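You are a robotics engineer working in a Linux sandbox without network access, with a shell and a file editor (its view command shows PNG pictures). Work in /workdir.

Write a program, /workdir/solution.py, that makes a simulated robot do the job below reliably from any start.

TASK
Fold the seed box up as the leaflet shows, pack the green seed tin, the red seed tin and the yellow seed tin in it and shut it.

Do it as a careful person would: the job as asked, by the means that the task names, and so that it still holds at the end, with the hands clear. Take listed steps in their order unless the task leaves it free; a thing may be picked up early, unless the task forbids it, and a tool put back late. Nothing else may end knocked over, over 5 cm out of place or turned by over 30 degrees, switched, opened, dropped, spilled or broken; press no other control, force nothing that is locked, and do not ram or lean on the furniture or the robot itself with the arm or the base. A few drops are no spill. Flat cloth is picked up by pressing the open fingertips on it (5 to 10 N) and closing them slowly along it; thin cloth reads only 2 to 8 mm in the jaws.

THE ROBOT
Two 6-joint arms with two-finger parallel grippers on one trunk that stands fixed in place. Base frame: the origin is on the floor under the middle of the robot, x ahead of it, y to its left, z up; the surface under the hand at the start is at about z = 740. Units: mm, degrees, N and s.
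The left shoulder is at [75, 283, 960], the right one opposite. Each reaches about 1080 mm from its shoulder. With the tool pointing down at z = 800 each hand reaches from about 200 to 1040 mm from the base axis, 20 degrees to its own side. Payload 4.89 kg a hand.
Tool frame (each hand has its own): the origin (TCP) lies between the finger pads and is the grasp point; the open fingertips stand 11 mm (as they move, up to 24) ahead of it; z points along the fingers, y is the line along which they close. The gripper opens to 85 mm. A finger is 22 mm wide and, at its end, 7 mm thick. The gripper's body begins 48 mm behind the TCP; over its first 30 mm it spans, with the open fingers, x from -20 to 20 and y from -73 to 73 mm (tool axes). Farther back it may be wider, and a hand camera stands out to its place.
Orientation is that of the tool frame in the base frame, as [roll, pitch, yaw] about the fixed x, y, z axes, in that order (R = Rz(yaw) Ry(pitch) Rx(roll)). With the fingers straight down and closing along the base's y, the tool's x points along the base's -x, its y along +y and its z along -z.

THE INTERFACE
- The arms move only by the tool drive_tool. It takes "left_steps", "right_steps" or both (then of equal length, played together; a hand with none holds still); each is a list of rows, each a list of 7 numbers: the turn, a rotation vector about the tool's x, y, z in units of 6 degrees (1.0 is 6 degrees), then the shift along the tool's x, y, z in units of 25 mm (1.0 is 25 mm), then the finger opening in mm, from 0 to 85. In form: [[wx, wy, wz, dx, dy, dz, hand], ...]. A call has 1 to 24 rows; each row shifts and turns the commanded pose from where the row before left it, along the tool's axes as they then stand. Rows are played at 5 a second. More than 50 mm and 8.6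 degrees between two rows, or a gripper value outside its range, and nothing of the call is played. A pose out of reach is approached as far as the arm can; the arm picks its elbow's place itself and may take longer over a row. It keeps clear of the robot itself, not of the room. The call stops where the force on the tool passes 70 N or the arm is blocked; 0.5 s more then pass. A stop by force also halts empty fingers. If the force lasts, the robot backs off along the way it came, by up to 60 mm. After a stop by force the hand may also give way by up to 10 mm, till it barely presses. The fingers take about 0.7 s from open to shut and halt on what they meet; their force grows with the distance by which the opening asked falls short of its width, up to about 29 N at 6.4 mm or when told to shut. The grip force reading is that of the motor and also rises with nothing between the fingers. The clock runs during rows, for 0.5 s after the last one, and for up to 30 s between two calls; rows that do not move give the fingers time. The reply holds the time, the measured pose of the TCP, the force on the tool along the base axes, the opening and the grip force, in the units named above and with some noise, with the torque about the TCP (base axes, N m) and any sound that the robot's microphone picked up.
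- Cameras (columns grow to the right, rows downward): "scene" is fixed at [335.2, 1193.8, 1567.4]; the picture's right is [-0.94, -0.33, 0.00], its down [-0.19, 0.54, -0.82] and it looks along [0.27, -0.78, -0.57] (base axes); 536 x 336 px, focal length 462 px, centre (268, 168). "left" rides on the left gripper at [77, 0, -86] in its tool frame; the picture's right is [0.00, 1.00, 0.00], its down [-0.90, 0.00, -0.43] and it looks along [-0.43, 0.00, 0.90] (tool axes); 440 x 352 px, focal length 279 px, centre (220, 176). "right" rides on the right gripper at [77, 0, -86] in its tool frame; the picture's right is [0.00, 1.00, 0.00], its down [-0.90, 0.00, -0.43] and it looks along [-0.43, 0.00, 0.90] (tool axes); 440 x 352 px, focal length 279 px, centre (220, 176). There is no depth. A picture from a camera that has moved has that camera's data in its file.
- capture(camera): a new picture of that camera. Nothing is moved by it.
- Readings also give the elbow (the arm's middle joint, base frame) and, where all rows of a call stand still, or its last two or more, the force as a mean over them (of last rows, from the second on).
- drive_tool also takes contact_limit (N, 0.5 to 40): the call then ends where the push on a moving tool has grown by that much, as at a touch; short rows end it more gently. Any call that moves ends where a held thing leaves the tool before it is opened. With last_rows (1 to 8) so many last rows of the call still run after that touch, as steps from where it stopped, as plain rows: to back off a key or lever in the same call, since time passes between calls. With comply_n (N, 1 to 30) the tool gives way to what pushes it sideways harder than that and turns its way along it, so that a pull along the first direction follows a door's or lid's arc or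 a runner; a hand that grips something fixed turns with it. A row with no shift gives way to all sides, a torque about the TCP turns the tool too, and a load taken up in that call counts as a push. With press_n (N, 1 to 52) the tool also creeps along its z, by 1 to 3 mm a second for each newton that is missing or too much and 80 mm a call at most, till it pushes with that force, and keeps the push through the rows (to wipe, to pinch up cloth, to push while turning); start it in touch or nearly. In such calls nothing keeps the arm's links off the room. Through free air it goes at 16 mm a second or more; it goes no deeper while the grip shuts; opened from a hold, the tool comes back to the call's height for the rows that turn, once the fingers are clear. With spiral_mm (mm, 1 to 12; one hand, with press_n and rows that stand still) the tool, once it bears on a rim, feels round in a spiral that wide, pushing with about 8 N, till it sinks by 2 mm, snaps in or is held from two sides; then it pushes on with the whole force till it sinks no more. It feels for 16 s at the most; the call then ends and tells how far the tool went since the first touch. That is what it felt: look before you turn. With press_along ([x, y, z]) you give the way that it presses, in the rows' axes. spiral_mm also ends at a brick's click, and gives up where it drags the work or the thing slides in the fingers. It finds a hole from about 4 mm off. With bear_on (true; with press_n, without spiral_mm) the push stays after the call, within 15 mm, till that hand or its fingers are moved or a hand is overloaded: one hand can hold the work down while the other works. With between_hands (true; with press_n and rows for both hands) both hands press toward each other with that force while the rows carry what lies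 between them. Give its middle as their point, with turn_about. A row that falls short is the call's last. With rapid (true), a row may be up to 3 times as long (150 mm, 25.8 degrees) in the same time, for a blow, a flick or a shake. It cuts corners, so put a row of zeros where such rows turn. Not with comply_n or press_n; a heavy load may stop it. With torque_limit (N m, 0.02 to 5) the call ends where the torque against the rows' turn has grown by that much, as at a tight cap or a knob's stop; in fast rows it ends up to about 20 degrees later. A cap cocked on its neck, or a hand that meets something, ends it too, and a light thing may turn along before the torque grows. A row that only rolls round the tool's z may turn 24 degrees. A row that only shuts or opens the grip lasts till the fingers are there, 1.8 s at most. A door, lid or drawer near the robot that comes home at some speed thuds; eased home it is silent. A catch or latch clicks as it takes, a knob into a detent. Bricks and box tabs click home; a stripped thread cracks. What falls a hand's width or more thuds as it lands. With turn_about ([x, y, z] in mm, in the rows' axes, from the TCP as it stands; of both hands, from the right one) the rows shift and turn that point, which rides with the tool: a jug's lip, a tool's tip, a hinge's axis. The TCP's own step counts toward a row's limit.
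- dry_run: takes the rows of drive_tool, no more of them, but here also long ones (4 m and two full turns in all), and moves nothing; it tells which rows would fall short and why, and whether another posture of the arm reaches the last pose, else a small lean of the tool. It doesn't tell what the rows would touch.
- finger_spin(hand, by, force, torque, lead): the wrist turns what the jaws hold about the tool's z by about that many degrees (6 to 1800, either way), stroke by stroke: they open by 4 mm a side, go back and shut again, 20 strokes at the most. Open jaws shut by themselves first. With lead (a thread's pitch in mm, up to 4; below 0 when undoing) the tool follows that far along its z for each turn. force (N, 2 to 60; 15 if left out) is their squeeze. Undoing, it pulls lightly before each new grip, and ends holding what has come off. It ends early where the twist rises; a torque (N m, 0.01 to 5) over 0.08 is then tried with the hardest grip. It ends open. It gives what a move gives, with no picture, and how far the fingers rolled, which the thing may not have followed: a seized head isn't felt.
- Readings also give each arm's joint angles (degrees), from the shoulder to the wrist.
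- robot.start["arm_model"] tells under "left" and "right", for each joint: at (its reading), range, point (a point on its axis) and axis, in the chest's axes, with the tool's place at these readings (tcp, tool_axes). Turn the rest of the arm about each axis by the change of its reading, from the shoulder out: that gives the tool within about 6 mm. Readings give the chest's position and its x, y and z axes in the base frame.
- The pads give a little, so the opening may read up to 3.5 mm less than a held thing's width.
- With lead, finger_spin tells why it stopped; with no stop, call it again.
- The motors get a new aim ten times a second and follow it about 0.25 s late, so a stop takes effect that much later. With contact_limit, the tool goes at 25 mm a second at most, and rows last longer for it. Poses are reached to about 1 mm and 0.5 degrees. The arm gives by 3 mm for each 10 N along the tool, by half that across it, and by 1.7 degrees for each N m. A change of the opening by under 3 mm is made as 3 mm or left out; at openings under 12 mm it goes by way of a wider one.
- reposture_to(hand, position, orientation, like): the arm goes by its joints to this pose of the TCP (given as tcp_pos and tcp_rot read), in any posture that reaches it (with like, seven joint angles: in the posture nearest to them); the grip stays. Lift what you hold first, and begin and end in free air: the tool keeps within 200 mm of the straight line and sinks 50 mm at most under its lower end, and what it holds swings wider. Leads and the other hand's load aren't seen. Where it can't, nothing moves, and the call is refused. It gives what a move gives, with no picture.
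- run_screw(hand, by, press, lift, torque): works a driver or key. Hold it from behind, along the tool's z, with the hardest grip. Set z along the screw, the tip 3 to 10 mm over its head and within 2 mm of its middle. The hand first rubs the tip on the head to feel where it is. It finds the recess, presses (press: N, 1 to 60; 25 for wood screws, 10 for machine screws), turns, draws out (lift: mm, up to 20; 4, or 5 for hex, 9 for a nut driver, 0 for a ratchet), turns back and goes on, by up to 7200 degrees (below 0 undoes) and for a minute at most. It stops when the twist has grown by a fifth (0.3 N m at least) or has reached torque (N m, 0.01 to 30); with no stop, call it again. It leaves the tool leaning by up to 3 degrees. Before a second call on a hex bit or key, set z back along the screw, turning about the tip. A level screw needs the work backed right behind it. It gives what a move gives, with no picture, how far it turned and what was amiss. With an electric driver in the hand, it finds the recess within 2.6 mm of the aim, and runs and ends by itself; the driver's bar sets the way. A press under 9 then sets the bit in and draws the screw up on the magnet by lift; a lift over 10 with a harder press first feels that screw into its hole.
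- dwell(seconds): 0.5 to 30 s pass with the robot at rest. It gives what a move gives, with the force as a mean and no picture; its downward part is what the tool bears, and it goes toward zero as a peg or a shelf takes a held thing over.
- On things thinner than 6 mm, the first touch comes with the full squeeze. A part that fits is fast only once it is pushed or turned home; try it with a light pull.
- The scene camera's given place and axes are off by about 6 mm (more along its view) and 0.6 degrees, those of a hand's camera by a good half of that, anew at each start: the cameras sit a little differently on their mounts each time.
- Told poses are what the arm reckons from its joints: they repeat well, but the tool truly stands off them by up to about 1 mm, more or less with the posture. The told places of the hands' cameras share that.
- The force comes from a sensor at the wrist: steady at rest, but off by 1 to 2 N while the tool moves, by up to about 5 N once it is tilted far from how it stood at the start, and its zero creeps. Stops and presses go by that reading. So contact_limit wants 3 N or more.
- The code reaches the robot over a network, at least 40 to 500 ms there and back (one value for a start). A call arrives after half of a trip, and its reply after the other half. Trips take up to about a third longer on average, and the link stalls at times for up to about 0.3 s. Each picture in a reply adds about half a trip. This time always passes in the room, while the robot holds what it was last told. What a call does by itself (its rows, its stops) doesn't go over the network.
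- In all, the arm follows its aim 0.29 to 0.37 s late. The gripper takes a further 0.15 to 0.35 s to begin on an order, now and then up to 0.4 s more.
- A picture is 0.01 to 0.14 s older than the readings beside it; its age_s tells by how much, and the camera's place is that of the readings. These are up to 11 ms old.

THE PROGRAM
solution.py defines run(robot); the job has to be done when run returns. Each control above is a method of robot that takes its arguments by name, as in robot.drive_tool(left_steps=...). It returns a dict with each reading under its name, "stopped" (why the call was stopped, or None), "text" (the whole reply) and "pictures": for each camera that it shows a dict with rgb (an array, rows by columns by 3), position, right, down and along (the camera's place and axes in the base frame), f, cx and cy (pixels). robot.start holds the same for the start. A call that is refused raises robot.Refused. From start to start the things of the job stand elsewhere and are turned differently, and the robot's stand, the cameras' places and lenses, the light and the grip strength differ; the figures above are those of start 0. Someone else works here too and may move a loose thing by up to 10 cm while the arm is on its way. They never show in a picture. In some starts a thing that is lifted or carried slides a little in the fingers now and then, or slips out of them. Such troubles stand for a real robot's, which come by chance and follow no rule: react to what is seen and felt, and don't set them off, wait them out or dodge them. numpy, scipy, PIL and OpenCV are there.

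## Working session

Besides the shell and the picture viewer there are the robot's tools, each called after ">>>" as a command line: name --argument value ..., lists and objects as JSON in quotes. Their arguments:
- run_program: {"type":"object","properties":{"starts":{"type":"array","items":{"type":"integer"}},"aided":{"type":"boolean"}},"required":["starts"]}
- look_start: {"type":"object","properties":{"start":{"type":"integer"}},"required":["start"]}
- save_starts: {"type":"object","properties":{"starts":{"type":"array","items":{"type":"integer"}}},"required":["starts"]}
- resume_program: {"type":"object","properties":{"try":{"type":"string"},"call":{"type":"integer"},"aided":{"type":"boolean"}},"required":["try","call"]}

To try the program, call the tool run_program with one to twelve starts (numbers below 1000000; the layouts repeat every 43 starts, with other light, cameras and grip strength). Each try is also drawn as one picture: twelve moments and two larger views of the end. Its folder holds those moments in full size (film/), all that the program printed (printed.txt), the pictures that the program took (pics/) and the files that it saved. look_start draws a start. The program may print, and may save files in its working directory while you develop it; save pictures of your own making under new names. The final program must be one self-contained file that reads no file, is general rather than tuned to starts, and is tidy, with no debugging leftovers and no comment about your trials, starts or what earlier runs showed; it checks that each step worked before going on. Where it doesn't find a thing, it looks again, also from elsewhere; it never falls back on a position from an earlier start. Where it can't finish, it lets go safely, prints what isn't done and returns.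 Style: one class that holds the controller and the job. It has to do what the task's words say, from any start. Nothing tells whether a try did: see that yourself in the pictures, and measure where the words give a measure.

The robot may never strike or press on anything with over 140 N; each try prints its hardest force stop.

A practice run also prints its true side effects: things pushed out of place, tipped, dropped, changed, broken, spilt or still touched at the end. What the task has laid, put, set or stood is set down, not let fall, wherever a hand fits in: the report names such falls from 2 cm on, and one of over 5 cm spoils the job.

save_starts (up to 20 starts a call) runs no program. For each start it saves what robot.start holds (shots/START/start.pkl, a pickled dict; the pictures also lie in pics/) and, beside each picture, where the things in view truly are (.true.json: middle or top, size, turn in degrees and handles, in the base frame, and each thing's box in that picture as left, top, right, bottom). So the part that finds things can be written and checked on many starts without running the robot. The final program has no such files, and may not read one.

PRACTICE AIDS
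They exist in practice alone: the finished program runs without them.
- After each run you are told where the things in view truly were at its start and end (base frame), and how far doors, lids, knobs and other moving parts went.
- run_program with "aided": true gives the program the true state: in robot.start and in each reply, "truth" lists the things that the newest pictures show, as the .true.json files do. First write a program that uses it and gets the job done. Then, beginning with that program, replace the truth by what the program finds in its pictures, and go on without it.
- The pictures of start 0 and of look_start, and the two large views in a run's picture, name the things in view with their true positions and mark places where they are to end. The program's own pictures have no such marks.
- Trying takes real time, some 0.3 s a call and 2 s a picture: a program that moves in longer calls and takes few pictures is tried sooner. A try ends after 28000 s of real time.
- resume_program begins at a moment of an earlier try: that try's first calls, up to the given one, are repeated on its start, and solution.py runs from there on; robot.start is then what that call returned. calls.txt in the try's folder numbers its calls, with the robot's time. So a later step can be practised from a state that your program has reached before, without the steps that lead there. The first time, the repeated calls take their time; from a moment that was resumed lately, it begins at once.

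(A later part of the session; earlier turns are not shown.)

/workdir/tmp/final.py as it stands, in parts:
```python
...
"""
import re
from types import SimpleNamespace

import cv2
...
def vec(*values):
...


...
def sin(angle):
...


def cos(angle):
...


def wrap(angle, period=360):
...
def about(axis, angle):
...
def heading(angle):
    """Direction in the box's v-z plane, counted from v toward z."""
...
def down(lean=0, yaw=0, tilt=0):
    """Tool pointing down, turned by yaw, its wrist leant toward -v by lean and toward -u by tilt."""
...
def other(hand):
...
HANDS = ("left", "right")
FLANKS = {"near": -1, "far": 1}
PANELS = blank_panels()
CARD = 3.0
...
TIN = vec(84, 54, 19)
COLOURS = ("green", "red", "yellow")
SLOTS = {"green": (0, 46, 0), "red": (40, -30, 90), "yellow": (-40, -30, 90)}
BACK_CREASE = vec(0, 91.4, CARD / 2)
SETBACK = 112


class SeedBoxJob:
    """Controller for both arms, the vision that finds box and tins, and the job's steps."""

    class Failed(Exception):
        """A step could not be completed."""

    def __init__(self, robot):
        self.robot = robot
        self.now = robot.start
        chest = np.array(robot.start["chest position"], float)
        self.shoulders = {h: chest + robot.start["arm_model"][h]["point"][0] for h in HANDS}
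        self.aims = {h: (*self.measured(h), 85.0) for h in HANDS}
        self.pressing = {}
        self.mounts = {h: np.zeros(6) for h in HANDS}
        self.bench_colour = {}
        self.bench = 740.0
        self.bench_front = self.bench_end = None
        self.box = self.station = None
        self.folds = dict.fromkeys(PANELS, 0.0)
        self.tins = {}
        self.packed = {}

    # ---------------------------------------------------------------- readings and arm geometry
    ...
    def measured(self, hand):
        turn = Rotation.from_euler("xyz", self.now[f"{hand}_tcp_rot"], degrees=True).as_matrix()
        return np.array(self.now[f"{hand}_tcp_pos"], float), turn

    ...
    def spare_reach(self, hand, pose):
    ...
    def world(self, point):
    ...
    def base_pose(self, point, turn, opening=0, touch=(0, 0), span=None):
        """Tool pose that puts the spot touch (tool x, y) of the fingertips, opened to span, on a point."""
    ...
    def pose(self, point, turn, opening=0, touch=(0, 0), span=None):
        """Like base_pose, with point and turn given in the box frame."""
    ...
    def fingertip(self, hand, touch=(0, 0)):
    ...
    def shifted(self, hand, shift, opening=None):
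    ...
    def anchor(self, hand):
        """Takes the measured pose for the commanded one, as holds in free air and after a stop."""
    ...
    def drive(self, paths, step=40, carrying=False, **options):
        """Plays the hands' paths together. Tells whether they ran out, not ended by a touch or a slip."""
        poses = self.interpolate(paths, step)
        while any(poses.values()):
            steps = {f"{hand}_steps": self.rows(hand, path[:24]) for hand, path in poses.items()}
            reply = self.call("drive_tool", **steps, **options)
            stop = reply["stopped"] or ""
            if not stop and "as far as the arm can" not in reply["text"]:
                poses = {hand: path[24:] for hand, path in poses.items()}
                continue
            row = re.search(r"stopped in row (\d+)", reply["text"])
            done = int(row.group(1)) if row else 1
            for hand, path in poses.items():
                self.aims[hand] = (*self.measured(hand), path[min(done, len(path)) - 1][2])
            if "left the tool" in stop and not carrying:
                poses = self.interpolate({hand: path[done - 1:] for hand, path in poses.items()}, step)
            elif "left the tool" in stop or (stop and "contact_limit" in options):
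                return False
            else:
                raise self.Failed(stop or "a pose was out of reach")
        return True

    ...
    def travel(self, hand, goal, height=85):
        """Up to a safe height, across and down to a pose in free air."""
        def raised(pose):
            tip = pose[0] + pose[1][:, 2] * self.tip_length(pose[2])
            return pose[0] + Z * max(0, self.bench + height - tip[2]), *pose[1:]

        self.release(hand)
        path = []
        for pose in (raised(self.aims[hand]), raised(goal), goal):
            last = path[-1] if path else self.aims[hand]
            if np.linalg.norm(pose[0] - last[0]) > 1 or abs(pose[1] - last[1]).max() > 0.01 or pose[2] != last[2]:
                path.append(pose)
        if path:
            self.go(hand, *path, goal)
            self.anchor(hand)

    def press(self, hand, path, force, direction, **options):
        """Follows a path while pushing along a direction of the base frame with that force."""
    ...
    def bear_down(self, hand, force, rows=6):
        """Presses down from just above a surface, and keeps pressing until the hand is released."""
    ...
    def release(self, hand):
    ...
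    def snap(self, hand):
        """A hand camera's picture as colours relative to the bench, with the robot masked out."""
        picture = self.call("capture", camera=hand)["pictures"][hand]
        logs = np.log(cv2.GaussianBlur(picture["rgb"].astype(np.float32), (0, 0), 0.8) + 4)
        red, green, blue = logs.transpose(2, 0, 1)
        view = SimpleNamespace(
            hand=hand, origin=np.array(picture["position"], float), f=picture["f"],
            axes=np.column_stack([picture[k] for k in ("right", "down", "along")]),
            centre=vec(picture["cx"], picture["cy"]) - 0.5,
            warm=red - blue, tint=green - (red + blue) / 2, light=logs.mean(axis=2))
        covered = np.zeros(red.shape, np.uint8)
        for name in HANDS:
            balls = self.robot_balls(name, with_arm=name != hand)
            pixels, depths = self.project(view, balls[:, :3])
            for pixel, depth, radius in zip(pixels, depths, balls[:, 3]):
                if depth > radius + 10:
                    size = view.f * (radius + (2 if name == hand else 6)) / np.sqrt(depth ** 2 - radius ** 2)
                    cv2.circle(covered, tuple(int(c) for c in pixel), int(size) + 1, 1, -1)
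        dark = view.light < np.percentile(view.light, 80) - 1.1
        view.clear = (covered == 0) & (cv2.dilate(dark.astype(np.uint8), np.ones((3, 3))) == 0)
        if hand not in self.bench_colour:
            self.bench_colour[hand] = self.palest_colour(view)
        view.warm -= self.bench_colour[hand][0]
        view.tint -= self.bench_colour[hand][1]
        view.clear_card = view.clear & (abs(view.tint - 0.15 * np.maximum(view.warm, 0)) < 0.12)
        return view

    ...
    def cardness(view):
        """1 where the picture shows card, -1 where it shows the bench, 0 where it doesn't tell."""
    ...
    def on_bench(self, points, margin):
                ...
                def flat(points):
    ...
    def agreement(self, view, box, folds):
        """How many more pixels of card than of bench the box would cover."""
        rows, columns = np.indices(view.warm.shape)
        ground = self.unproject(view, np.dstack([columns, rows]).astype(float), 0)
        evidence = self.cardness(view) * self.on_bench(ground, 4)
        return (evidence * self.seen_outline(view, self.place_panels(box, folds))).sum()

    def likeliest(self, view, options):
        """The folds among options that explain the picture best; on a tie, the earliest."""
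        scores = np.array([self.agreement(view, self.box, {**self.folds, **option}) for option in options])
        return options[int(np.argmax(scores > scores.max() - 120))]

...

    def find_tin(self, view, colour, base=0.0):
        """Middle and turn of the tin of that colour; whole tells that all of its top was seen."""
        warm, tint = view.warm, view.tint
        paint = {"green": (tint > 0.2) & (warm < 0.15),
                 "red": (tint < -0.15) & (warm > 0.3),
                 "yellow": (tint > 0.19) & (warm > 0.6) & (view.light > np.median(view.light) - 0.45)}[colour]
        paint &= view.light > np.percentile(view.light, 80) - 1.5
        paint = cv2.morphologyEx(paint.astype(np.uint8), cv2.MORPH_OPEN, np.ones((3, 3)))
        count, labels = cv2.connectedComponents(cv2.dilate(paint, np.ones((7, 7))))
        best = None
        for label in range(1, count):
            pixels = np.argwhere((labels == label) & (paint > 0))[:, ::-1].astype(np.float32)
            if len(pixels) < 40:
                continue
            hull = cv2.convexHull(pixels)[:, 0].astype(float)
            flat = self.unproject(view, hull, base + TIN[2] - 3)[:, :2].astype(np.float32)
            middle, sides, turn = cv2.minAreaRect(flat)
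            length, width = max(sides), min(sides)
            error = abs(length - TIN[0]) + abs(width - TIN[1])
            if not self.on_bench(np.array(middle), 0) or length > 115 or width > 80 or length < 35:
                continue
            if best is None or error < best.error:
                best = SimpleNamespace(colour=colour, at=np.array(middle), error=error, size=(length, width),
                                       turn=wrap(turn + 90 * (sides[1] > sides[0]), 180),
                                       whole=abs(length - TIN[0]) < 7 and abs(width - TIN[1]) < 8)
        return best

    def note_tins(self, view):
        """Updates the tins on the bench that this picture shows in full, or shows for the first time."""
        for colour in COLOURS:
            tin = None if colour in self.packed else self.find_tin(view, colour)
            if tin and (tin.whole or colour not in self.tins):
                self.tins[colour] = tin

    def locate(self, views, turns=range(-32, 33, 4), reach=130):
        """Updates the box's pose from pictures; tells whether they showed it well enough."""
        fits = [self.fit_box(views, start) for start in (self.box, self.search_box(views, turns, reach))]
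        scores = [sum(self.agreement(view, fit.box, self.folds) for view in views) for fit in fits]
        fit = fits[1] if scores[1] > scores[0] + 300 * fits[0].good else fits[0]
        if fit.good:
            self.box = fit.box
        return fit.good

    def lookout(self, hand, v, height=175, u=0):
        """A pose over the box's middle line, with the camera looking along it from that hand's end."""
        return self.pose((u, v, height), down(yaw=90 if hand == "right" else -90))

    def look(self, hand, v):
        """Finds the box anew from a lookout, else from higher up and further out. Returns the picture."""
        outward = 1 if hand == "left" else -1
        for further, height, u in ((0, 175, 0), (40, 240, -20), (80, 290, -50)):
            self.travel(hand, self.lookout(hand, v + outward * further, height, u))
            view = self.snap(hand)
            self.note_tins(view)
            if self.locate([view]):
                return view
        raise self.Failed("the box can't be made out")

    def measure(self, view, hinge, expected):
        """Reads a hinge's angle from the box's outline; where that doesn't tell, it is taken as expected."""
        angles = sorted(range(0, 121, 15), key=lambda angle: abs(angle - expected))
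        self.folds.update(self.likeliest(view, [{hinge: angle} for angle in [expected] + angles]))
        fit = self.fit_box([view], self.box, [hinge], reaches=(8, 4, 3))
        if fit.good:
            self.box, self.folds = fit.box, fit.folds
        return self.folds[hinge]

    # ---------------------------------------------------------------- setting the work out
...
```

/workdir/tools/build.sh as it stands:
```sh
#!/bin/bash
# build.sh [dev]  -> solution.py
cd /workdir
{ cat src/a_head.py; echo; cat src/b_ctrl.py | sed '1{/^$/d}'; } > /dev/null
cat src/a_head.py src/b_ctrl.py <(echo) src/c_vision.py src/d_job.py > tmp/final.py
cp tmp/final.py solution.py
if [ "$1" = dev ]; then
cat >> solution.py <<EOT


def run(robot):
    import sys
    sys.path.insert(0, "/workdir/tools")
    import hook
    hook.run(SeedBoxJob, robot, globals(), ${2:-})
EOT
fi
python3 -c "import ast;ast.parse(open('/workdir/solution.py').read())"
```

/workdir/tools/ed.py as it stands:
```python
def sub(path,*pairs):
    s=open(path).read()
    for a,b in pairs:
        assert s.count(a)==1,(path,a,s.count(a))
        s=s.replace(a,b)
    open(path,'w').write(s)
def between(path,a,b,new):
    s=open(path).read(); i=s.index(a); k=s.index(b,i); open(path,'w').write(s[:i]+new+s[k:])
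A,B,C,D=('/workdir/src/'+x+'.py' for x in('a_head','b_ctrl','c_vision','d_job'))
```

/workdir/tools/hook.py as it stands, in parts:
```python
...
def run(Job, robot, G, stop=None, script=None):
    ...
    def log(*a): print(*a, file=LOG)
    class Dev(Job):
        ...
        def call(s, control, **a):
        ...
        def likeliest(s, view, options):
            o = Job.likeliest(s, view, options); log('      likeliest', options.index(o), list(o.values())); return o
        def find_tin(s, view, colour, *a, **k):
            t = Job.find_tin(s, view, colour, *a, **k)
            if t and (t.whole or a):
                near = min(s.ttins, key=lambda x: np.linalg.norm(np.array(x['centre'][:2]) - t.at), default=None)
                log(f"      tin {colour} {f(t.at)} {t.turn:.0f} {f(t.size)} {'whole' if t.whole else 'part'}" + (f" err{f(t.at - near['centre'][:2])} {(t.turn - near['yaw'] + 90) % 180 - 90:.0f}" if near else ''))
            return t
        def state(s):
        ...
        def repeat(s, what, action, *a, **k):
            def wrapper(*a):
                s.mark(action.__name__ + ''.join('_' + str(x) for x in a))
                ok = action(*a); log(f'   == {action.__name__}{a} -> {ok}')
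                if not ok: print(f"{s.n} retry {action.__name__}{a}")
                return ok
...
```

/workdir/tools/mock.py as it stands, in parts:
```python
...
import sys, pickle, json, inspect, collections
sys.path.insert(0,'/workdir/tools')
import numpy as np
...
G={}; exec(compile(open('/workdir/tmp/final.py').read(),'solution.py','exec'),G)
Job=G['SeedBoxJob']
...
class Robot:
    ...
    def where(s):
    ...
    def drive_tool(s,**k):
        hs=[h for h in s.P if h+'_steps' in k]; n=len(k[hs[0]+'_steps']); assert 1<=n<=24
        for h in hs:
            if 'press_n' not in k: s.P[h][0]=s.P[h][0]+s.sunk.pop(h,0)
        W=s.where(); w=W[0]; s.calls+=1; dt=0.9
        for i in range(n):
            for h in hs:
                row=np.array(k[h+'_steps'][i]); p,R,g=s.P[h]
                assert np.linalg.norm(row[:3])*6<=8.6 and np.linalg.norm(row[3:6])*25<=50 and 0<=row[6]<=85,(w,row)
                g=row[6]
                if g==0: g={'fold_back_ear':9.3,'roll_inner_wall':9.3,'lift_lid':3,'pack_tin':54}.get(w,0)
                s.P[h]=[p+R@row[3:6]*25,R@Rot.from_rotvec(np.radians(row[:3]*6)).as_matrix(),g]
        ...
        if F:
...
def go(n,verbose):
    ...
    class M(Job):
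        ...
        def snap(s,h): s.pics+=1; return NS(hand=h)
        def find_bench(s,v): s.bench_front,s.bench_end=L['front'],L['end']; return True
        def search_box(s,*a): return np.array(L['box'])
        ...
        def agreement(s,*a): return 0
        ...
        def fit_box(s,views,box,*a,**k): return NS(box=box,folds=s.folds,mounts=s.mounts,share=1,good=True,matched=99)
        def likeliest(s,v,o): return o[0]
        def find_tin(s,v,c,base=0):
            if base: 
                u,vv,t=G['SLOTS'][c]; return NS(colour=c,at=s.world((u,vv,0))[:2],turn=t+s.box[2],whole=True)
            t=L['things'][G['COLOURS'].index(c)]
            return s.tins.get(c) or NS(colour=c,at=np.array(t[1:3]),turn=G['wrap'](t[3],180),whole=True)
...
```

```bash
cd /workdir; mkdir -p bak; cp -r src bak/src_before_patch; cat > tmp/p1.py <<'EOF'
import sys; sys.path.insert(0,'/workdir/tools')
from ed import *
sub(A,
('import re\n','import re\nfrom contextlib import suppress\n'),
('SLOTS = {"green": (0, 46, 0), "red": (40, -30, 90), "yellow": (-40, -30, 90)}','SLOTS = {"green": (0, 48, 0), "red": (38, -27, 90), "yellow": (-38, -27, 90)}'),
('SETBACK = 112\n','''SETBACK = 112
# Ways to hold the box down: the hand, its spot (u, v), lean and force, and the v that the other hand looks from.
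HOLDS = {"sides": ("right", (0, -25), 30, 45, 110), "front": ("left", (0, 40), -25, 35, -130),
         "lid": ("right", (0, 185), 30, 45, 320), "back": ("right", (30, 30), 33, 30, 260)}
'''))
sub(B,
('''        """A step could not be completed."""
''','''        """A step could not be completed."""

    class Blocked(Failed):
        """A move was stopped by force or fell short."""
'''),
('''        self.aims = {h: (*self''','''        self.height_errors = dict.fromkeys(HANDS, 0.0)
        self.aims = {h: (*self'''),
('''        self.pressing = {}
''','''        self.pressing = {}
        self.hold = None
'''),
('        self.packed = {}\n','        self.unsettled = set()\n        self.packed = set()\n'),
('return np.array(self.now[f"{hand}_tcp_pos"], float), turn','return self.now[f"{hand}_tcp_pos"] - self.height_errors[hand] * Z, turn'),
('''                raise self.Failed(stop or "a pose was out of reach")
''','''                if stop:
                    self.pressing.clear()
                    for hand in HANDS:
                        self.anchor(hand)
                raise self.Blocked(stop or "a pose was out of reach")
'''),
('''        self.release(hand)
        path = []
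''','''        if hand == "left" and self.folds["back wall"] > 15:
            height = 270
        self.release(hand)
        path = []
'''))
sub(C,
('origin=np.array(picture["position"], float), f=','origin=picture["position"] - self.height_errors[hand] * Z, f='),
('''        evidence = self.cardness(view) * self.on_bench(ground, 4)
''','''        variance = cv2.blur(view.light ** 2, (5, 5)) - cv2.blur(view.light, (5, 5)) ** 2
        smoothness = np.clip(2 - np.sqrt(cv2.erode(variance, np.ones((5, 5))).clip(0)) / 0.012, -1, 1)
        evidence = self.cardness(view) * self.on_bench(ground, 4)
        evidence += 0.5 * np.minimum(smoothness, self.cardness(view)) * ~self.on_bench(ground, -8) * view.clear
'''),
('"""How many more pixels of card than of bench the box would cover."""','"""How many more pixels of card than of bench, or of the rough ground beyond it, the box would cover."""'),
('def find_tin(self, view, colour, base=0.0):','def find_tin(self, view, colour):'),
('base + TIN[2] - 3','TIN[2] - 2'),
('''        scores = np.array([self.agreement''','''        if len(options) == 1:
            return options[0]
        scores = np.array([self.agreement'''))
open(D,'w').write('''
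    def note_tins(self, view):
        """Updates the tins that this picture shows in full, or shows for the first time."""
        for colour in COLOURS:
            tin = self.find_tin(view, colour)
            if tin and (tin.whole or colour not in self.tins):
                self.tins[colour] = tin

    def locate(self, views, turns=range(-32, 33, 4), reach=130):
        """Updates the box's pose from pictures; tells whether they showed it well enough."""
        fits = [self.fit_box(views, start) for start in (self.box, self.search_box(views, turns, reach))]
        scores = [sum(self.agreement(view, fit.box, self.folds) for view in views) for fit in fits]
        fit = fits[1] if scores[1] > scores[0] + 300 * fits[0].good else fits[0]
        if fit.good:
            self.box = fit.box
        return fit.good

    def lookout(self, v, height=225, u=-40):
        return self.pose((u, v, height), down(), 85)

    def look(self, hand, v, options=({},)):
        """Finds the box anew, folded as in the likeliest of the options, if need be from other viewpoints."""
        outward = 1 if hand == "left" else -1
        for further, height, u in ((0, 225, -40), (20, 300, -70), (60, 260, 10)):
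            self.travel(hand, self.lookout(v + outward * further, height, u))
            view = self.snap(hand)
            self.note_tins(view)
            self.folds.update(self.likeliest(view, options))
            if self.locate([view]):
                self.folds.update(self.likeliest(view, options))
                return view
        raise self.Failed("the box can't be made out")

    def look_on(self, options=({},)):
        """Looks with the hand that isn't holding the box."""
        holder, *_, v = HOLDS[self.hold]
        return self.look(other(holder), v, options)

    def measure(self, hinge, expected):
        """Reads a hinge's angle from the box's outline; where that doesn't tell, it is taken as expected."""
        angles = sorted(range(0, 121, 15), key=lambda angle: abs(angle - expected))
        view = self.look_on([{hinge: angle} for angle in [expected] + angles])
        fit = self.fit_box([view], self.box, [hinge], reaches=(8, 4, 3))
        if fit.good:
            self.box, self.folds = fit.box, fit.folds
        return self.folds[hinge]

    # ---------------------------------------------------------------- setting the work out

    def survey(self):
        """Finds the bench, the blank and the tins from above, and picks the place to work at."""
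        for x, y, z in ((540, 250, 1100), (620, 330, 1120), (500, 170, 1060)):
            self.drive({hand: [(vec(x, side * y, z), down(), 85)] * 2 for hand, side in zip(HANDS, (1, -1))})
            views = [self.snap(hand) for hand in HANDS]
            if not self.find_bench(views):
                continue
            for view in views:
                self.note_tins(view)
            self.box = vec(self.bench_front + 190, 150, 0)
            self.box = self.search_box(views, range(-180, 180, 4), 300)
            if self.locate(views[:1], range(-4, 5, 2), 20) and len(self.tins) == len(COLOURS):
                break
        else:
            raise self.Failed("the bench, the blank or a tin was not found")
        x = self.bench_front + SETBACK
        y = next(y for y in range(260, -200, -5) if self.spare_reach(
            "right", self.base_pose(vec(x, y + 48, self.bench + 70), down())) > 24)
        self.station = vec(x, y, 0)

    def drag_box(self):
        """Drags the box toward the work place under a fingertip, which slips; the right camera watches."""
        watch = vec(self.station[0] - 30, min(self.box[1], self.station[1]) - 230, self.bench + 280)
        self.travel("right", self.base_pose(watch, down(18), 85))
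        self.travel("left", self.pose((0, 40, 62), down()))
        if not self.land("left", self.pose((0, 40, CARD + 5), down()), 12, leeway=5 + TIN[2] * len(self.packed)):
            return
        leeway = (85, 85) if self.folds["near side"] < 15 else (50, 30)
        for _ in range(6):
            if not self.locate([self.snap("right")], range(-16, 17, 4)):
                return
            way = (self.station - self.box)[:2]
            if (abs(way) < (3, 6)).all() or (abs(self.fingertip("left")[:2] - (0, 40)) > leeway).any():
                return
            way[1] *= way[0] > -40
            stroke = 1.3 * way * min(1, 1.3 * min(leeway) / np.linalg.norm(way))
            stroke[0] = max(stroke[0], self.bench_front + 25 - self.measured("left")[0][0])
            self.press("left", [self.shifted("left", vec(*stroke, 0))] * 2, 12, -Z, step=12)
            self.box = self.box + 0.6 * vec(*stroke, 0)

    def turn_box(self):
        """Pushes one end of the blank away from the robot, so that it swings round its other half."""
        angle = -np.clip(self.box[2], -16, 30)
        spot, pivot = (vec(-132, 255, 0), vec(0, -60, 0)) if angle < 0 else (vec(-92.5, -180, 0), vec(0, 180, 0))
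        self.travel("right", self.base_pose(vec(self.station[0], -280, self.bench + 230), down(), 85))
        self.travel("left", self.pose(spot + vec(-14, 0, 12), down(), touch=(-11, 0)))
        if self.go("left", self.pose(spot - 12 * U, down(), touch=(-11, 0)), step=4, contact_limit=6):
            turns = [about(Z, a) for a in np.linspace(0, angle, 6)]
            self.go("left", *(self.pose(pivot + t @ (spot - pivot), t @ down(), touch=(-11, 0)) for t in turns), step=8)
            self.box = vec(*self.world(pivot - turns[-1] @ pivot)[:2], self.box[2] + angle)
            self.go("left", self.shifted("left", -8 * U))

    def bring_box(self, slack):
        """Brings the box to the work place, square to the bench as long as its ends lie flat."""
        for _ in range(10):
            off = abs(self.box - self.station) / (6, 12, 2)
            askew = off[2] > slack and self.folds["front wall"] < 15
            if off[:2].max() <= slack and not askew:
                return
            self.clear_tins()
            if askew and off[:2].max() < 4:
                self.turn_box()
            else:
                self.drag_box()
            self.look("left", 110)
        raise self.Failed("the box could not be brought within reach of both hands")

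    def feel_height(self, hand):
        """Presses on the blank to learn by how much the hand's told height is off."""
        self.travel(hand, self.pose((0, 0, 30), down()))
        if self.land(hand, self.pose((0, 0, CARD + 5), down()), 12):
            self.height_errors[hand] += np.clip(self.fingertip(hand)[2] - CARD / 2, -2.5, 2.5)

    def calibrate(self):
        """Finds how each camera sits on its mount, from three views of the flat blank."""
        tours = {"left": [((0, 10, 130), down(-15, 70)), ((0, 300, 175), down(yaw=-90)), ((-40, 130, 260), down())],
                 "right": [((-20, 20, 130), down(20, -70)), ((-50, -40, 260), down()), ((0, -110, 175), down(yaw=90))]}
        self.bring_box(2.5)
        views = []
        for hand in reversed(HANDS):
            self.travel(other(hand), self.lookout(360 if hand == "right" else -200))
            self.feel_height(hand)
            for point, turn in tours[hand]:
                self.travel(hand, self.pose(point, turn, 85))
                views.append(self.snap(hand))
        fit = self.fit_box(views, self.box, mounts=HANDS, reaches=(16, 10, 6, 3, 3))
        if fit.share < 0.8:
            self.look("left", 110)
            return False
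        self.box, self.mounts = fit.box, fit.mounts
        return True

    def set_out(self):
        self.repeat("the cameras' views of the blank don't agree", self.calibrate)
        self.bring_box(1)

    # ---------------------------------------------------------------- sliding tins

    @staticmethod
    def gap(one, two):
        """Clear distance between rectangles (middle, turn, half sizes); the first may have many middles."""
        gaps = []
        for angle in (one[1], one[1] + 90, two[1], two[1] + 90):
            extent = sum(r[2][0] * abs(cos(angle - r[1])) + r[2][1] * abs(sin(angle - r[1])) for r in (one, two))
            gaps.append(abs((one[0] - two[0]) @ vec(cos(angle), sin(angle))) - extent)
        return np.max(gaps, axis=0)

    def wall_gap(self, rectangle):
        """Clear distance between a rectangle inside the box and its walls."""
        middles, turn, half = rectangle
        spots = (middles - self.box[:2]) @ about(Z, self.box[2])[:2, :2]
        room = vec(95, 86.5) - abs(about(Z, turn - self.box[2])[:2, :2]) @ half
        return (room - abs(spots - (0, 3))).min(axis=-1)

    @staticmethod
    def patch(box, v, half):
        return box[:2] + v * vec(-sin(box[2]), cos(box[2])), box[2], half

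    def footprint(self, box):
        if self.folds["inner wall"] > 80:
            return self.patch(box, 130, (100, 225))
        return self.patch(box, 77, (148, 280))

    def work_area(self):
        """What has to be free of tins: the blank's way to the work place and the fingers' room there."""
        way = [self.footprint(self.box + share * (self.station - self.box)) for share in (0.25, 0.5, 0.75, 1)]
        if self.folds["inner wall"] > 80:
            return way
        return way + [self.patch(self.station, -220, (25, 25)), self.patch(self.station, -45, (185, 95))]

    def in_box(self, tin):
        return self.folds["inner wall"] > 80 and self.wall_gap((tin.at, 0, vec(0, 0))) > 0

    def box_gap(self, tin, spots, half):
        """Clear distance from the box's walls of a rectangle, turned like the tin and on its side of them."""
        rectangle = (spots, tin.turn, vec(*half))
        return self.wall_gap(rectangle) if self.in_box(tin) else self.gap(rectangle, self.footprint(self.box))

    def neighbours(self, tin):
        return [(t.at, t.turn, TIN[:2] / 2) for t in self.tins.values() if t.colour != tin.colour]

    def graspable(self, tin, spots):
        """Whether the tin, lying at these spots, is in reach and leaves room for the open fingers."""
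        fingers, hand = ((12, 41), (12, 44)) if self.in_box(tin) else ((15, 52), (40, 70))
        near = np.linalg.norm(spots - self.shoulders["right"][:2], axis=-1) < 895
        near &= spots[..., 0] < self.bench_front + 290
        for thing in self.neighbours(tin):
            near &= self.gap((spots, tin.turn, fingers), thing) > 0
        return near & (self.box_gap(tin, spots, hand) > 0)

    def free_spot(self, tin, keep_off, to_grasp):
        """The nearest fit spot that the tin can be slid to in a straight line, with that spot's cost."""
        if self.in_box(tin):
            spots = self.box[:2] + np.mgrid[-60:61:4, -60:61:4].reshape(2, -1).T
        else:
            spots = np.mgrid[self.bench_front + 55:self.bench_front + 450:12, self.bench_end + 55:150:12].reshape(2, -1).T
            spots = spots[(spots[:, 0] < self.bench_front + 270) | (spots <= tin.at + 1).all(axis=1)]
        way = tin.at + (spots - tin.at) * np.linspace(0, 1, 12)[:, None, None]
        cost = np.linalg.norm(spots - tin.at, axis=1) + (1000 if to_grasp else 40) * ~self.graspable(tin, spots)
        passed = [self.gap((way, tin.turn, TIN[:2] / 2), thing) for thing in self.neighbours(tin)]
        for gaps in passed + [self.box_gap(tin, way, TIN[:2] / 2)]:
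            cost += 30 * (np.minimum(gaps[0], 10) - gaps.min(axis=0)).clip(0) + 6 * (30 - gaps[-1]).clip(0)
        for thing in keep_off:
            cost += 60 * (22 - self.gap((spots, tin.turn, TIN[:2] / 2), thing)).clip(0)
        return spots[cost.argmin()], cost.min()

    def reach_over(self, spot, height):
        """The shut right hand over a spot, tilted to reach far and to stay clear of what stands behind."""
        dx, dy = spot - self.shoulders["right"][:2]
        far = max((np.hypot(dx, dy) - 800) / 4.5, (spot[0] - self.bench_front - 200) / 5)
        turn = about(Z, min(25, np.degrees(np.arctan2(dy, dx)))) @ down(tilt=np.clip(far, 0, 45))
        return self.base_pose(vec(*spot, self.bench + TIN[2]) - turn[:, 2] * height, turn)

    def search_tin(self, colour):
        """Looks over the bench for a tin that is not where it was."""
        for x, y in ((70, self.box[1] - 90), (60, -180), (130, -60), (30, -300), (160, -260)):
            self.travel("right", self.base_pose(vec(self.bench_front + x, y, self.bench + 290), down(tilt=10), 85))
            tin = self.find_tin(self.snap("right"), colour)
            if tin:
                self.tins[colour] = tin
                return
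        raise self.Failed(f"the {colour} tin was not found")

    def look_at_tin(self, colour, viewpoint):
        """Looks at a tin from close by. Returns it if it lies about where it was thought to."""
        known = self.tins[colour]
        self.travel("right", (*viewpoint[:2], 85))
        view = self.snap("right")
        self.note_tins(view)
        tin = self.find_tin(view, colour)
        if tin is None:
            self.search_tin(colour)
            return None
        self.tins[colour] = tin
        return tin if np.linalg.norm(tin.at - known.at) < (40 if tin.whole else 12) else None

    def slide_tin(self, colour, keep_off=(), to_grasp=False):
        """Slides a tin under a fingertip to a better spot, which also lays it flat if it leans on something."""
        tin = self.look_at_tin(colour, self.reach_over(self.tins[colour].at, 90))
        if tin is None:
            return
        spot = self.free_spot(tin, keep_off, to_grasp)[0]
        self.travel("right", self.reach_over(tin.at, 60 if colour in self.unsettled else 30), height=0)
        if self.land("right", self.reach_over(tin.at, 5), 8, leeway=60):
            self.press("right", [self.shifted("right", vec(*(spot - tin.at), 0))] * 3, 8, -Z, step=12)
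            tin.at = spot
            if self.fingertip("right")[2] < TIN[2] + 2 * CARD:
                self.unsettled.discard(colour)
        self.look_at_tin(colour, self.reach_over(tin.at, 90))

    def clear_tins(self):
        """Slides away the tins that lie in the work area, the one with the easiest way first."""
        for _ in range(9):
            area = self.work_area()
            in_way = [t for t in self.tins.values() if not self.in_box(t)
                      and min(self.gap((t.at, t.turn, TIN[:2] / 2), a) for a in area) < 5]
            if not in_way:
                return
            self.slide_tin(min(in_way, key=lambda t: self.free_spot(t, area, False)[1]).colour, area)
        raise self.Failed("a tin stays in the way")

    # ---------------------------------------------------------------- holding the box

    def land(self, hand, above, force, leeway=5):
        """Lowers a hand gently to a pose just above a surface and bears down. Tells whether it was there."""
        if not self.go(hand, above, step=8, contact_limit=6):
            if self.measured(hand)[0][2] > above[0][2] + leeway:
                return False
        return self.bear_down(hand, force) and self.measured(hand)[0][2] > above[0][2] - 14

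    def pin(self, hold):
        """Pins the box down with one hand, unless it is held so already; the other sees where it then lies."""
        hand, spot, lean, force, look_from = HOLDS[hold]
        if self.hold == hold and hand in self.pressing:
            return
        self.hold = hold
        for _ in range(4):
            self.bring_box(3)
            self.travel(other(hand), self.lookout(look_from))
            self.travel(hand, self.pose((*spot, 60), down(lean)))
            before = self.box
            landed = self.land(hand, self.pose((*spot, CARD + 5), down(lean)), force)
            self.look_on()
            if landed and np.linalg.norm(self.box[:2] - before[:2]) < 12:
                return
            self.travel(hand, self.pose((*spot, 90), down(lean)))
        raise self.Failed("the box could not be held down")

    def repeat(self, what, action, *arguments, tries=4):
        """Runs an action, which tells whether it worked, until it does."""
        for _ in range(tries):
            try:
                if action(*arguments):
                    return
            except self.Blocked:
                self.let_go()
        raise self.Failed(what)

    # ---------------------------------------------------------------- folding

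    def catch_edge(self, hand, edge, outward, turn, touch, force):
        """Sets a fingertip down beside a flat panel and pushes on its edge. Tells whether it met it."""
        self.travel(hand, self.pose(edge + 10 * outward + 10 * Z, turn, touch=touch))
        self.go(hand, self.pose(edge + 8 * outward - Z, turn, touch=touch), step=6)
        inward = about(Z, self.box[2]) @ -outward
        load = self.press(hand, [self.pose(edge - Z, turn, touch=touch)] * 8, force, inward)
        if load > 0.5 * force and abs((self.fingertip(hand, touch) - edge) @ outward) < 12:
            return True
        self.go(hand, self.shifted(hand, -15 * inward), self.shifted(hand, 20 * Z - 15 * inward))
        return False

    def swing(self, hand, name, along, length, radius, peak, turn):
        """Lifts a panel by the friction on its edge and swings it about its crease to the peak angle.

        Returns the poses on that arc by angle, or None if the edge was missed."""
        _, crease, outward, _ = PANELS[name]
        outward = vec(*outward, 0)
        pivot = vec(*crease, 0) * abs(outward) + along * abs(np.cross(outward, Z))
        touch = (-11 * np.sign(turn[:, 0] @ outward), -5 * np.sign(np.round(turn[2, 1], 1)))

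        def arc(angle, beyond=0):
            face = outward * (radius * cos(angle) + 1.5 * sin(angle)) + Z * (radius * sin(angle) - 1.5 * cos(angle))
            return self.pose(pivot + 1.5 * Z + face + beyond * outward, turn, touch=touch)

        if self.folds[name] < 15:
            if not self.catch_edge(hand, pivot + length * outward, outward, turn, touch, 20):
                return None
            out = about(Z, self.box[2]) @ outward
            rise = [self.shifted(hand, length * (out * (cos(a) - 1) + Z * sin(a))) for a in np.linspace(3, 39, 13)]
            self.press(hand, rise, 20, -out * cos(12) - Z * sin(12))
        else:
            self.travel(hand, arc(8, 25))
            self.go(hand, *(arc(a) for a in (8, 25, 40)), step=8)
        self.go(hand, *(arc(a) for a in np.linspace(58, peak, int(peak / 13))))
        for _ in range(2):
            self.go(hand, self.shifted(hand, arc(peak)[0] - self.measured(hand)[0]))
        return arc

    def back_off(self, hand, arc, peak, rest):
        self.release(hand)
        self.go(hand, *(arc(a) for a in np.linspace(peak, rest - 15, 5)[1:]), arc(rest - 15, 15))

    def fold_side(self, flank):
        name = f"{flank} side"
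        self.pin("sides")
        arc = self.swing("left", name, 25, 51, 38, 150, down(-20))
        if arc:
            self.back_off("left", arc, 150, 80)
            self.folds[name] = 79
        return self.measure(name, self.folds[name]) > 65

    def fold_sides(self):
        for flank in FLANKS:
            self.repeat(f"the {flank} side doesn't stay up", self.fold_side, flank)

    def sweep_ear(self, hand, su, sv):
        """Sweeps an ear inward so far that it springs back to a little short of square."""
        turn = down(-20 * sv, tilt=10 * (su > 0 > sv))
        self.travel(hand, self.pose((su * 142, sv * 122, 12), turn))
        self.go(hand, *(self.pose((su * (96.5 - 42 * sin(a)), sv * (88.3 + 42 * cos(a)), 12), turn)
                        for a in (*np.linspace(-35, 128, 12), 100, 72, 45)))

    def fold_back_ear(self, flank):
        """Sweeps a back ear inward and pinches it flat on its side, so that it stays clear of the back wall."""
        su, name, turn = FLANKS[flank], f"{flank} back ear", down(-20, -90)

        def sweep(angle, opening=0):
            point = vec(su * (98 - 40 * sin(angle)), 88.3 + 40 * cos(angle), 10)
            return self.pose(point + su * U * (opening / 2 + 3) * (opening > 0), turn, opening)

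        def astride(opening, outer):
            return self.pose((su * (outer - opening / 2), 55, 10), turn, opening)

        self.pin("sides")
        self.sweep_ear("left", su, 1)
        self.folds[name] = 70
        self.travel("left", sweep(35))
        self.go("left", *(sweep(60, w) for w in (0, 20, 35, 50, 65, 65)), *(sweep(a, 65) for a in np.linspace(70, 135, 7)))
        self.go("left", *(astride(w, 101) for w in (40, 30, 20, 12)), *[astride(0, 94)] * 14)
        pinched = 7 < self.opening("left") < 14
        self.go("left", *(astride(w, 104) for w in (25, 40, 40)), self.pose((su * 84, 75, 70), turn, 40))
        return self.measure(name, 97 if pinched else 70) > 82

    def fold_front_ear(self, flank):
        self.pin("front")
        self.clear_tins()
        self.sweep_ear("right", FLANKS[flank], -1)
        return self.measure(f"{flank} front ear", 73) > 45

    def fold_ears(self):
        for end, action in (("back", self.fold_back_ear), ("front", self.fold_front_ear)):
            for flank in FLANKS:
                self.repeat(f"the {flank} {end} ear doesn't stay folded", action, flank)

    @staticmethod
    def on_inner_wall(wall, top, inner):
        """A point on the inner wall's outer face, given the angles of the front wall's three creases."""
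        last = wall + top + inner
        spot = 51 * heading(wall) + 7 * heading(wall + top) + 35 * heading(last) + 1.5 * heading(last - 90)
        return vec(0, -91.6 - spot[1], 1.5 + spot[2])

    def raise_front_wall(self):
        """Lifts the front wall by its free edge and creases it, so that a finger can get under it."""
        touch = (-11, 0)
        self.pin("front")
        self.clear_tins()
        if self.catch_edge("right", vec(0, -199.3, 0), -V, down(yaw=90), touch, 12):
            rise = np.cumsum([0.5, 0.7, 1, 1, 1.5, 1.5] + [2] * 8)
            self.press("right", [self.shifted("right", z * Z) for z in rise], 12, about(Z, self.box[2]) @ V)
            self.go("right", *(self.pose((0, v, z), down(lean, 90), touch=touch)
                               for v, z, lean in ((-180, 34, 0), (-168, 44, 5), (-150, 51, 12))), step=4)
            for angles, inner, step in (((30, 50, 70, 85, 95), 50, 5), ((80, 60, 40, 20), 30, 15)):
                self.go("right", *(self.pose(self.on_inner_wall(a, 20, inner), down(15, 90), touch=touch)
                                   for a in angles), step=step)
            self.go("right", self.shifted("right", about(Z, self.box[2]) @ vec(0, -25, 10)))
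            self.folds.update({"front wall": 43, "wall top": 5, "inner wall": 15})
        return self.measure("front wall", self.folds["front wall"]) > 28

    def roll_inner_wall(self):
        """Pushes the front wall up, rolls the inner wall over the ears and pinches it into its slots."""
        def astride(z, opening, front=-94.5):
            return self.pose((0, front + max(opening, 12) / 2, z), down(), opening, span=max(opening, 12))

        self.pin("front")
        self.travel("right", self.pose((0, -215, 70), down(8), 60, (0, 37)), height=130)
        self.go("right", *(self.pose(self.on_inner_wall(a, 20, 45), down(8), 60, (0, 37))
                           for a in (20, 35, 50, 65, 80, 92)), step=8)
        self.go("right", *(self.pose(self.on_inner_wall(92, top, inner), down(8), 60, (0, 33))
                           for top, inner in ((35, 55), (50, 60))), step=5)
        self.go("right", *(astride(z, w) for z, w in ((36, 46), (26, 40), (15, 36), (5, 35), (5, 35))), step=4)
        for front in (-96, -101):
            self.go("right", *(astride(5, w, front) for w in (27, 27, 19, 19, 0, 0, 0)))
            if self.opening("right") < 13:
                break
        self.go("right", *[astride(5, 0)] * 3)
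        locked = 7 < self.opening("right") < 13
        self.go("right", *[self.pose((0, -86, 12), down(), 40)] * 3, self.pose((0, -86, 95), down(), 40))
        if locked:
            self.folds.update({f"{flank} {part}": 90 for flank in FLANKS for part in ("side", "front ear")})
        shut = {"front wall": 90, "wall top": 80, "inner wall": 100}
        sprung = {"front wall": 50, "wall top": 50, "inner wall": 35}
        self.look_on([shut, sprung] if locked else [sprung, shut])
        return self.folds["front wall"] > 80

    def seat_tabs(self):
        self.pin("front")
        self.travel("right", self.pose((0, -87.5, 70), down()))
        seated = self.land("right", self.pose((0, -87.5, 61), down()), 28) and self.fingertip("right")[2] < 56
        self.release("right")
        self.folds.update({"wall top": 90, "inner wall": 90})
        return seated

    def fold_front(self):
        self.repeat("the front wall doesn't rise", self.raise_front_wall)
        self.repeat("the inner wall doesn't lock", self.roll_inner_wall)
        self.repeat("the tabs don't go home", self.seat_tabs)

    def fold_wing(self, flank):
        """Folds a wing flat onto the lid and holds it there, after which it stands about square."""
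        name = f"{flank} wing"
        self.pin("lid")
        arc = self.swing("left", name, 240, 40, 32, 165, down(-20))
        if arc:
            self.bear_down("left", 15, rows=8 if flank == "near" else 16)
            self.back_off("left", arc, 165, 90)
            self.folds[name] = 94
        return self.measure(name, self.folds[name]) > 80

    def fold_flap(self):
        """Creases the flap only to square: its spring against the inner wall is what keeps the lid shut."""
        self.pin("lid")
        arc = self.swing("left", "flap", 0, 42.4, 32, 96, down(yaw=-90))
        if arc:
            self.back_off("left", arc, 96, 40)
            self.folds["flap"] = 47
        return self.measure("flap", self.folds["flap"]) > 30

    def fold_lid_flaps(self):
        for flank in FLANKS:
            self.repeat(f"the {flank} wing doesn't stay folded", self.fold_wing, flank)
        self.repeat("the flap doesn't stay creased", self.fold_flap)

    def lift_lid(self):
        """Takes the lid by its near wing and swings it up with the back wall, then lets it sink back."""
        def swung(angle, opening=0):
            turn = about(U, angle)
            return self.pose(BACK_CREASE + turn @ (vec(-91.5, 235, 12) - BACK_CREASE), turn @ down(-40, -90), opening)

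        self.pin("back")
        self.travel("left", swung(0, 40))
        self.go("left", *[swung(0)] * 3)
        raised = 1.5 < self.opening("left") < 6
        if raised:
            self.go("left", *(swung(a) for a in np.linspace(6, 90, 15)))
            self.call("dwell", seconds=3)
            raised = self.opening("left") > 1.5
            self.go("left", *(swung(a) for a in np.linspace(83, 42, 7)))
        self.go("left", *[self.shifted("left", 0, 40)] * 3)
        self.go("left", self.shifted("left", -80 * self.aims["left"][1][:, 2]))
        self.folds["back wall"] = 35 * raised
        return self.measure("back wall", 35 * raised) > 22

    def fold_back_wall(self):
        self.repeat("the back wall doesn't rise", self.lift_lid)
        self.travel("left", self.pose((0, 370, 270), down(-30)))

    # ---------------------------------------------------------------- packing

    def tin_pose(self, spot, turn, height, opening):
        return self.base_pose(vec(*spot, self.bench + height), down(yaw=wrap(turn - 45, 180) + 45), opening, span=TIN[1])

    def lies_packed(self, tin):
        """Whether the tin lies on the floor, beside the other tins and out of the way of the wings and flap."""
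        outline = (tin.at, tin.turn, TIN[:2] / 2)
        return self.wall_gap(outline) > 5 and all(self.gap(outline, thing) > -5 for thing in self.neighbours(tin))

    def take_tin(self, colour):
        """Looks at a tin from just above it and grips it across its width. Tells whether it is held."""
        tin = self.look_at_tin(colour, self.tin_pose(self.tins[colour].at, self.tins[colour].turn, 90, 85))
        if tin is None or not self.graspable(tin, tin.at):
            return False
        opening, floor, above = (66, CARD, 62) if self.in_box(tin) else (78, 0, 30)
        if tin.whole:
            self.go("right", self.tin_pose(tin.at, tin.turn, above, opening))
            if self.go("right", self.tin_pose(tin.at, tin.turn, floor + 5, opening), step=8, contact_limit=6):
                self.go("right", *[self.shifted("right", 0, 0)] * 3)
                if abs(self.opening("right") - TIN[1]) < 5:
                    return True
            self.go("right", *[self.shifted("right", 0, opening)] * 3)
        self.unsettled.add(colour)
        return False

    def set_down(self, floor):
        """Lowers the held tin onto a floor of that height. Tells whether it got there."""
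        drop = self.fingertip("right")[2] - floor - 3
        self.go("right", self.shifted("right", -drop * Z), step=5, carrying=True, contact_limit=6)
        return self.fingertip("right")[2] < floor + 20

    def holds_tin(self):
        return self.aims["right"][2] == 0 and self.opening("right") > TIN[1] - 10

    def carry_tin(self, colour):
        """Carries the held tin low over the bench, lifts it over the wall and sets it down in its place."""
        tin, (u, v, turn) = self.tins[colour], SLOTS[colour]
        slot, turn = self.world((u, v, 0))[:2], self.box[2] + turn
        line = np.linspace(tin.at, slot, 40)
        clear = np.cumprod(self.box_gap(tin, line, (55, 70)) > 0).sum()
        way = [self.tin_pose(spot, tin.turn, z, 0) for spot, z in (
            (tin.at, 34), (line[max(0, clear - 1)], 34), (line[max(0, clear - 1)], 70))]
        arrived = self.go("right", *way, self.tin_pose(slot, turn, 70, 0), carrying=True) and self.set_down(CARD)
        if not arrived and self.holds_tin():
            self.go("right", self.tin_pose(slot, turn, 70, 0), *reversed(way), carrying=True)
            self.set_down(0)
        tin.at, tin.turn = self.measured("right")[0][:2], turn if arrived else tin.turn
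        if not self.holds_tin():
            self.unsettled.add(colour)
        elif arrived:
            self.packed.add(colour)
        self.go("right", *[self.shifted("right", 0, 63)] * 3)
        self.go("right", self.shifted("right", (85 - self.fingertip("right")[2]) * Z))

    def pack_next(self):
        """Does the next thing that the packing needs. Tells whether all tins then lie in the box."""
        colour = min(set(COLOURS) - self.packed, key=COLOURS.index)
        tin = self.tins[colour]
        self.bring_box(3)
        if colour in self.unsettled or not self.graspable(tin, tin.at):
            self.slide_tin(colour, to_grasp=True)
        elif self.take_tin(colour):
            self.carry_tin(colour)
            view = self.look("right", -60)
            seen = [self.find_tin(view, colour) for colour in self.packed]
            self.packed = {tin.colour for tin in seen if tin and self.lies_packed(tin)}
        return len(self.packed) == len(COLOURS)

    def pack(self):
        self.look("right", -60)
        self.repeat("not all tins lie in the box", self.pack_next, tries=30)

    # ---------------------------------------------------------------- shutting

    @staticmethod
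    def on_lid(wall, lid, radius):
        """A point on the lid's outer face, radius from its crease, given the back wall's and lid's angles."""
        return BACK_CREASE + 51 * heading(wall) + radius * heading(wall + lid) + 1.5 * heading(wall + lid - 90)

    def on_flap(self, lid, flap):
        return self.on_lid(90, lid, 173.2) - 1.5 * heading(lid) + 25 * heading(90 + lid + flap) + 1.5 * heading(lid + flap)

    def span_lid(self, lid, play=0):
        """The open left hand with one finger on the lid and the other behind the back wall."""
        spot = self.on_lid(90, lid, 72)
        lean = -np.degrees(np.arccos(min(0.97, (92.9 + play - spot[1]) / 79)))
        return self.pose(spot, down(lean), 79, (0, -39.5))

    def lower_lid(self):
        """The left hand pushes the lid up and over from behind while the right holds the front wall."""
        self.travel("right", self.pose((0, -87.5, 75), down(42), touch=(0, -6.5)))
        if not self.land("right", self.pose((0, -87.5, 57), down(42), touch=(0, -6.5)), 20):
            return False
        behind = [self.pose(self.on_lid(*spot), down(-55), touch=(0, -7)) for spot in (
            (18, 0, 190), (20, 0, 79), (35, 0, 79), (50, 0, 79), (65, 0, 79), (80, 3, 79), (90, 8, 79), (91, 30, 79))]
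        self.travel("left", self.pose((0, 370, 190), down(-35)))
        self.go("left", *behind[:2])
        self.go("left", *behind[2:], step=12)
        self.go("left", *(self.pose(self.on_lid(91, 30, 79), down(-55), w, (0, -7 - w / 2))
                          for w in (15, 30, 45, 60, 79, 79)))
        self.go("left", *(self.span_lid(*spot) for spot in ((40, 4), (46, 3), (52, 2), (58, 2))), step=5)
        self.release("right")
        self.go("right", self.pose((0, -115, 80), down(42), touch=(0, 6.5)), self.pushing((0, -150, 100)))
        self.anchor("right")
        self.go("left", *(self.span_lid(lid, 0.5) for lid in (64, 70, 73)), step=5)
        return True

    def pushing(self, point):
        return self.pose(point, down(33), touch=(0, 6.5))

    def tuck_flap(self):
        """The right fingertip bends the flap past square and leads it down behind the front wall."""
        self.go("right", *(self.pushing(self.on_flap(70, flap)) for flap in (30, 45, 60, 75)), step=8)
        self.go("right", *(self.pushing(self.on_flap(70, flap) + 5 * V) for flap in (90, 100, 108)), step=4)
        bent = ((72, 107), (75, 106), (78, 104))
        self.drive({"left": [self.span_lid(lid + 3) for lid, _ in bent],
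                    "right": [self.pushing(self.on_flap(*angles) + 5 * V) for angles in bent]}, step=4)
        self.drive({"left": [self.span_lid(lid) for lid in (83, 85, 87)],
                    "right": [self.pushing((0, v, 63.5)) for v in (-76, -77, -78)]}, step=2)
        self.go("right", self.pushing((0, -84, 64)), self.pushing((0, -115, 80)))
        self.go("left", *(self.span_lid(lid) for lid in (89, 92)), step=2)

    def look_at_lid(self):
        """Tells whether the lid lies shut."""
        states = [{"back wall": wall, "lid": lid, "flap": flap} for wall, lid, flap in (
            (89, 91, 88), (87, 82, 90), (76, 57, 55), (62, 40, 52), (50, 20, 48), (35, 0, 48))]
        self.look("right", -90, sorted(states, key=lambda state: abs(state["lid"] - self.folds["lid"])))
        return self.folds["lid"] > 86

    def shut_lid(self):
        self.bring_box(3)
        if self.lower_lid():
            self.tuck_flap()
            self.travel("right", self.pose((0, -62, 85), down(33), touch=(0, -6.5)))
            self.go("right", self.pose((0, -62, 51), down(33), touch=(0, -6.5)), step=4, contact_limit=12)
            back = about(Z, self.box[2]) @ V
            self.go("left", *[self.shifted("left", 4 * back + Z, 85)] * 3, self.shifted("left", 30 * back + 90 * Z, 85))
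            self.travel("left", self.pose((0, 370, 270), down(-30)))
            self.folds["lid"] = 91
        self.travel("right", self.pose((0, -170, 110), down(20)))
        return self.look_at_lid()

    def shut(self):
        self.repeat("the lid doesn't stay shut", self.shut_lid)

    # ---------------------------------------------------------------- the job

    def let_go(self):
        """Sets down a tin that is held and takes both hands off the work."""
        if self.holds_tin():
            self.set_down(0)
        for hand in HANDS:
            self.release(hand)
            self.go(hand, *[self.shifted(hand, 0, min(85, self.opening(hand) + 10))] * 3)
            self.go(hand, self.shifted(hand, -70 * self.aims[hand][1][:, 2]))

    def run(self):
        steps = [("finding the things", self.survey), ("setting the blank out", self.set_out),
                 ("folding the sides", self.fold_sides), ("folding the ears", self.fold_ears),
                 ("folding the front wall", self.fold_front), ("folding the lid's wings and flap", self.fold_lid_flaps),
                 ("raising the back wall", self.fold_back_wall), ("packing the tins", self.pack),
                 ("shutting the lid", self.shut)]
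        for index, (_, step) in enumerate(steps):
            try:
                step()
            except (self.Failed, self.robot.Refused) as error:
                print(f"Stopped: {error}. Not done: {', '.join(name for name, _ in steps[index:])}.")
                with suppress(self.Failed, self.robot.Refused):
                    self.let_go()
                return
        print("The box is folded, packed and shut.")


def run(robot):
    SeedBoxJob(robot).run()
''')
sub('/workdir/tools/mock.py',
("'lift_lid':3,'pack_tin':54}","'lift_lid':3,'take_tin':54,'carry_tin':54,'set_down':54}"),
("""        def find_tin(s,v,c,base=0):
            if base: 
                u,vv,t=G['SLOTS'][c]; return NS(colour=c,at=s.world((u,vv,0))[:2],turn=t+s.box[2],whole=True)
""","""        def feel_height(s,h): Job.feel_height(s,h); s.height_errors[h]=0.
        def find_tin(s,v,c):
"""))
sub('/workdir/tools/hook.py',("if t and (t.whole or a):","if t and (t.whole or 'look_at_tin' in s.where() or 'pack_next' in s.where()) and (s.n < 4 or 'tin' in s.where() or 'pack' in s.where()) and not s.where().startswith('note_tins<look_at'):"),
("o = Job.likeliest(s, view, options); log('      likeliest', options.index(o), list(o.values())); return o",
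 "o = Job.likeliest(s, view, options)\n            if len(options) > 1 and options.index(o): log('      likeliest', options.index(o), list(o.values()))\n            return o"),
("""                ok = action(*a); log""","""                try: ok = action(*a)
                except Job.Blocked as e: print(f"{s.n} blocked {action.__name__}{a} {str(e)[:60]}"); raise
                log"""),
("if not ok: print","if not ok and action.__name__ != 'pack_next': print"))
EOF
python3 tmp/p1.py && tools/build.sh && python3 tools/mock.py 1 0 5 10 11 17 18 2>&1 | cut -c1-200
```

```text
   slide yellow [ 955. -119.] -> [ 833 -127]
The box is folded, packed and shut.
0 front 550 station [662. 190.   0.] calls 215 pics 43 t 536 
   slide red [ 715. -110.] -> [ 847 -201]
   slide yellow [ 956. -222.] -> [ 931 -225]
The box is folded, packed and shut.
5 front 648 station [760.  85.   0.] calls 224 pics 46 t 550 
    lift_lid<fold_back_wall {'gap': 13, 'ml': 139, 'mr': 97, 'low': 136, 'jl': 114, 'jr': 22}
   slide red [ 945. -106.] -> [ 783 -105]
   slide yellow [ 936. -251.] -> [ 783 -261]
The box is folded, packed and shut.
10 front 500 station [612. 235.   0.] calls 218 pics 45 t 548 
   slide green [ 661. -118.] -> [ 787 -343]
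   slide yellow [ 935. -264.] -> [ 883 -271]
The box is folded, packed and shut.
11 front 600 station [712. 140.   0.] calls 225 pics 46 t 563 
   slide yellow [ 789. -189.] -> [ 739 -191]
The box is folded, packed and shut.
17 front 456 station [568. 260.   0.] calls 217 pics 44 t 541 
   slide red [ 754. -146.] -> [ 703 -199]
   slide yellow [1017. -206.] -> [ 931 -223]
The box is folded, packed and shut.
18 front 648 station [760.  85.   0.] calls 225 pics 47 t 556 
    lift_lid<fold_back_wall {'gap': 13, 'ml': 137, 'mr': 97, 'low': 136, 'jl': 114, 'jr': 21}
```

```bash
cd /workdir; tools/build.sh dev
```

```text
(no output)
```

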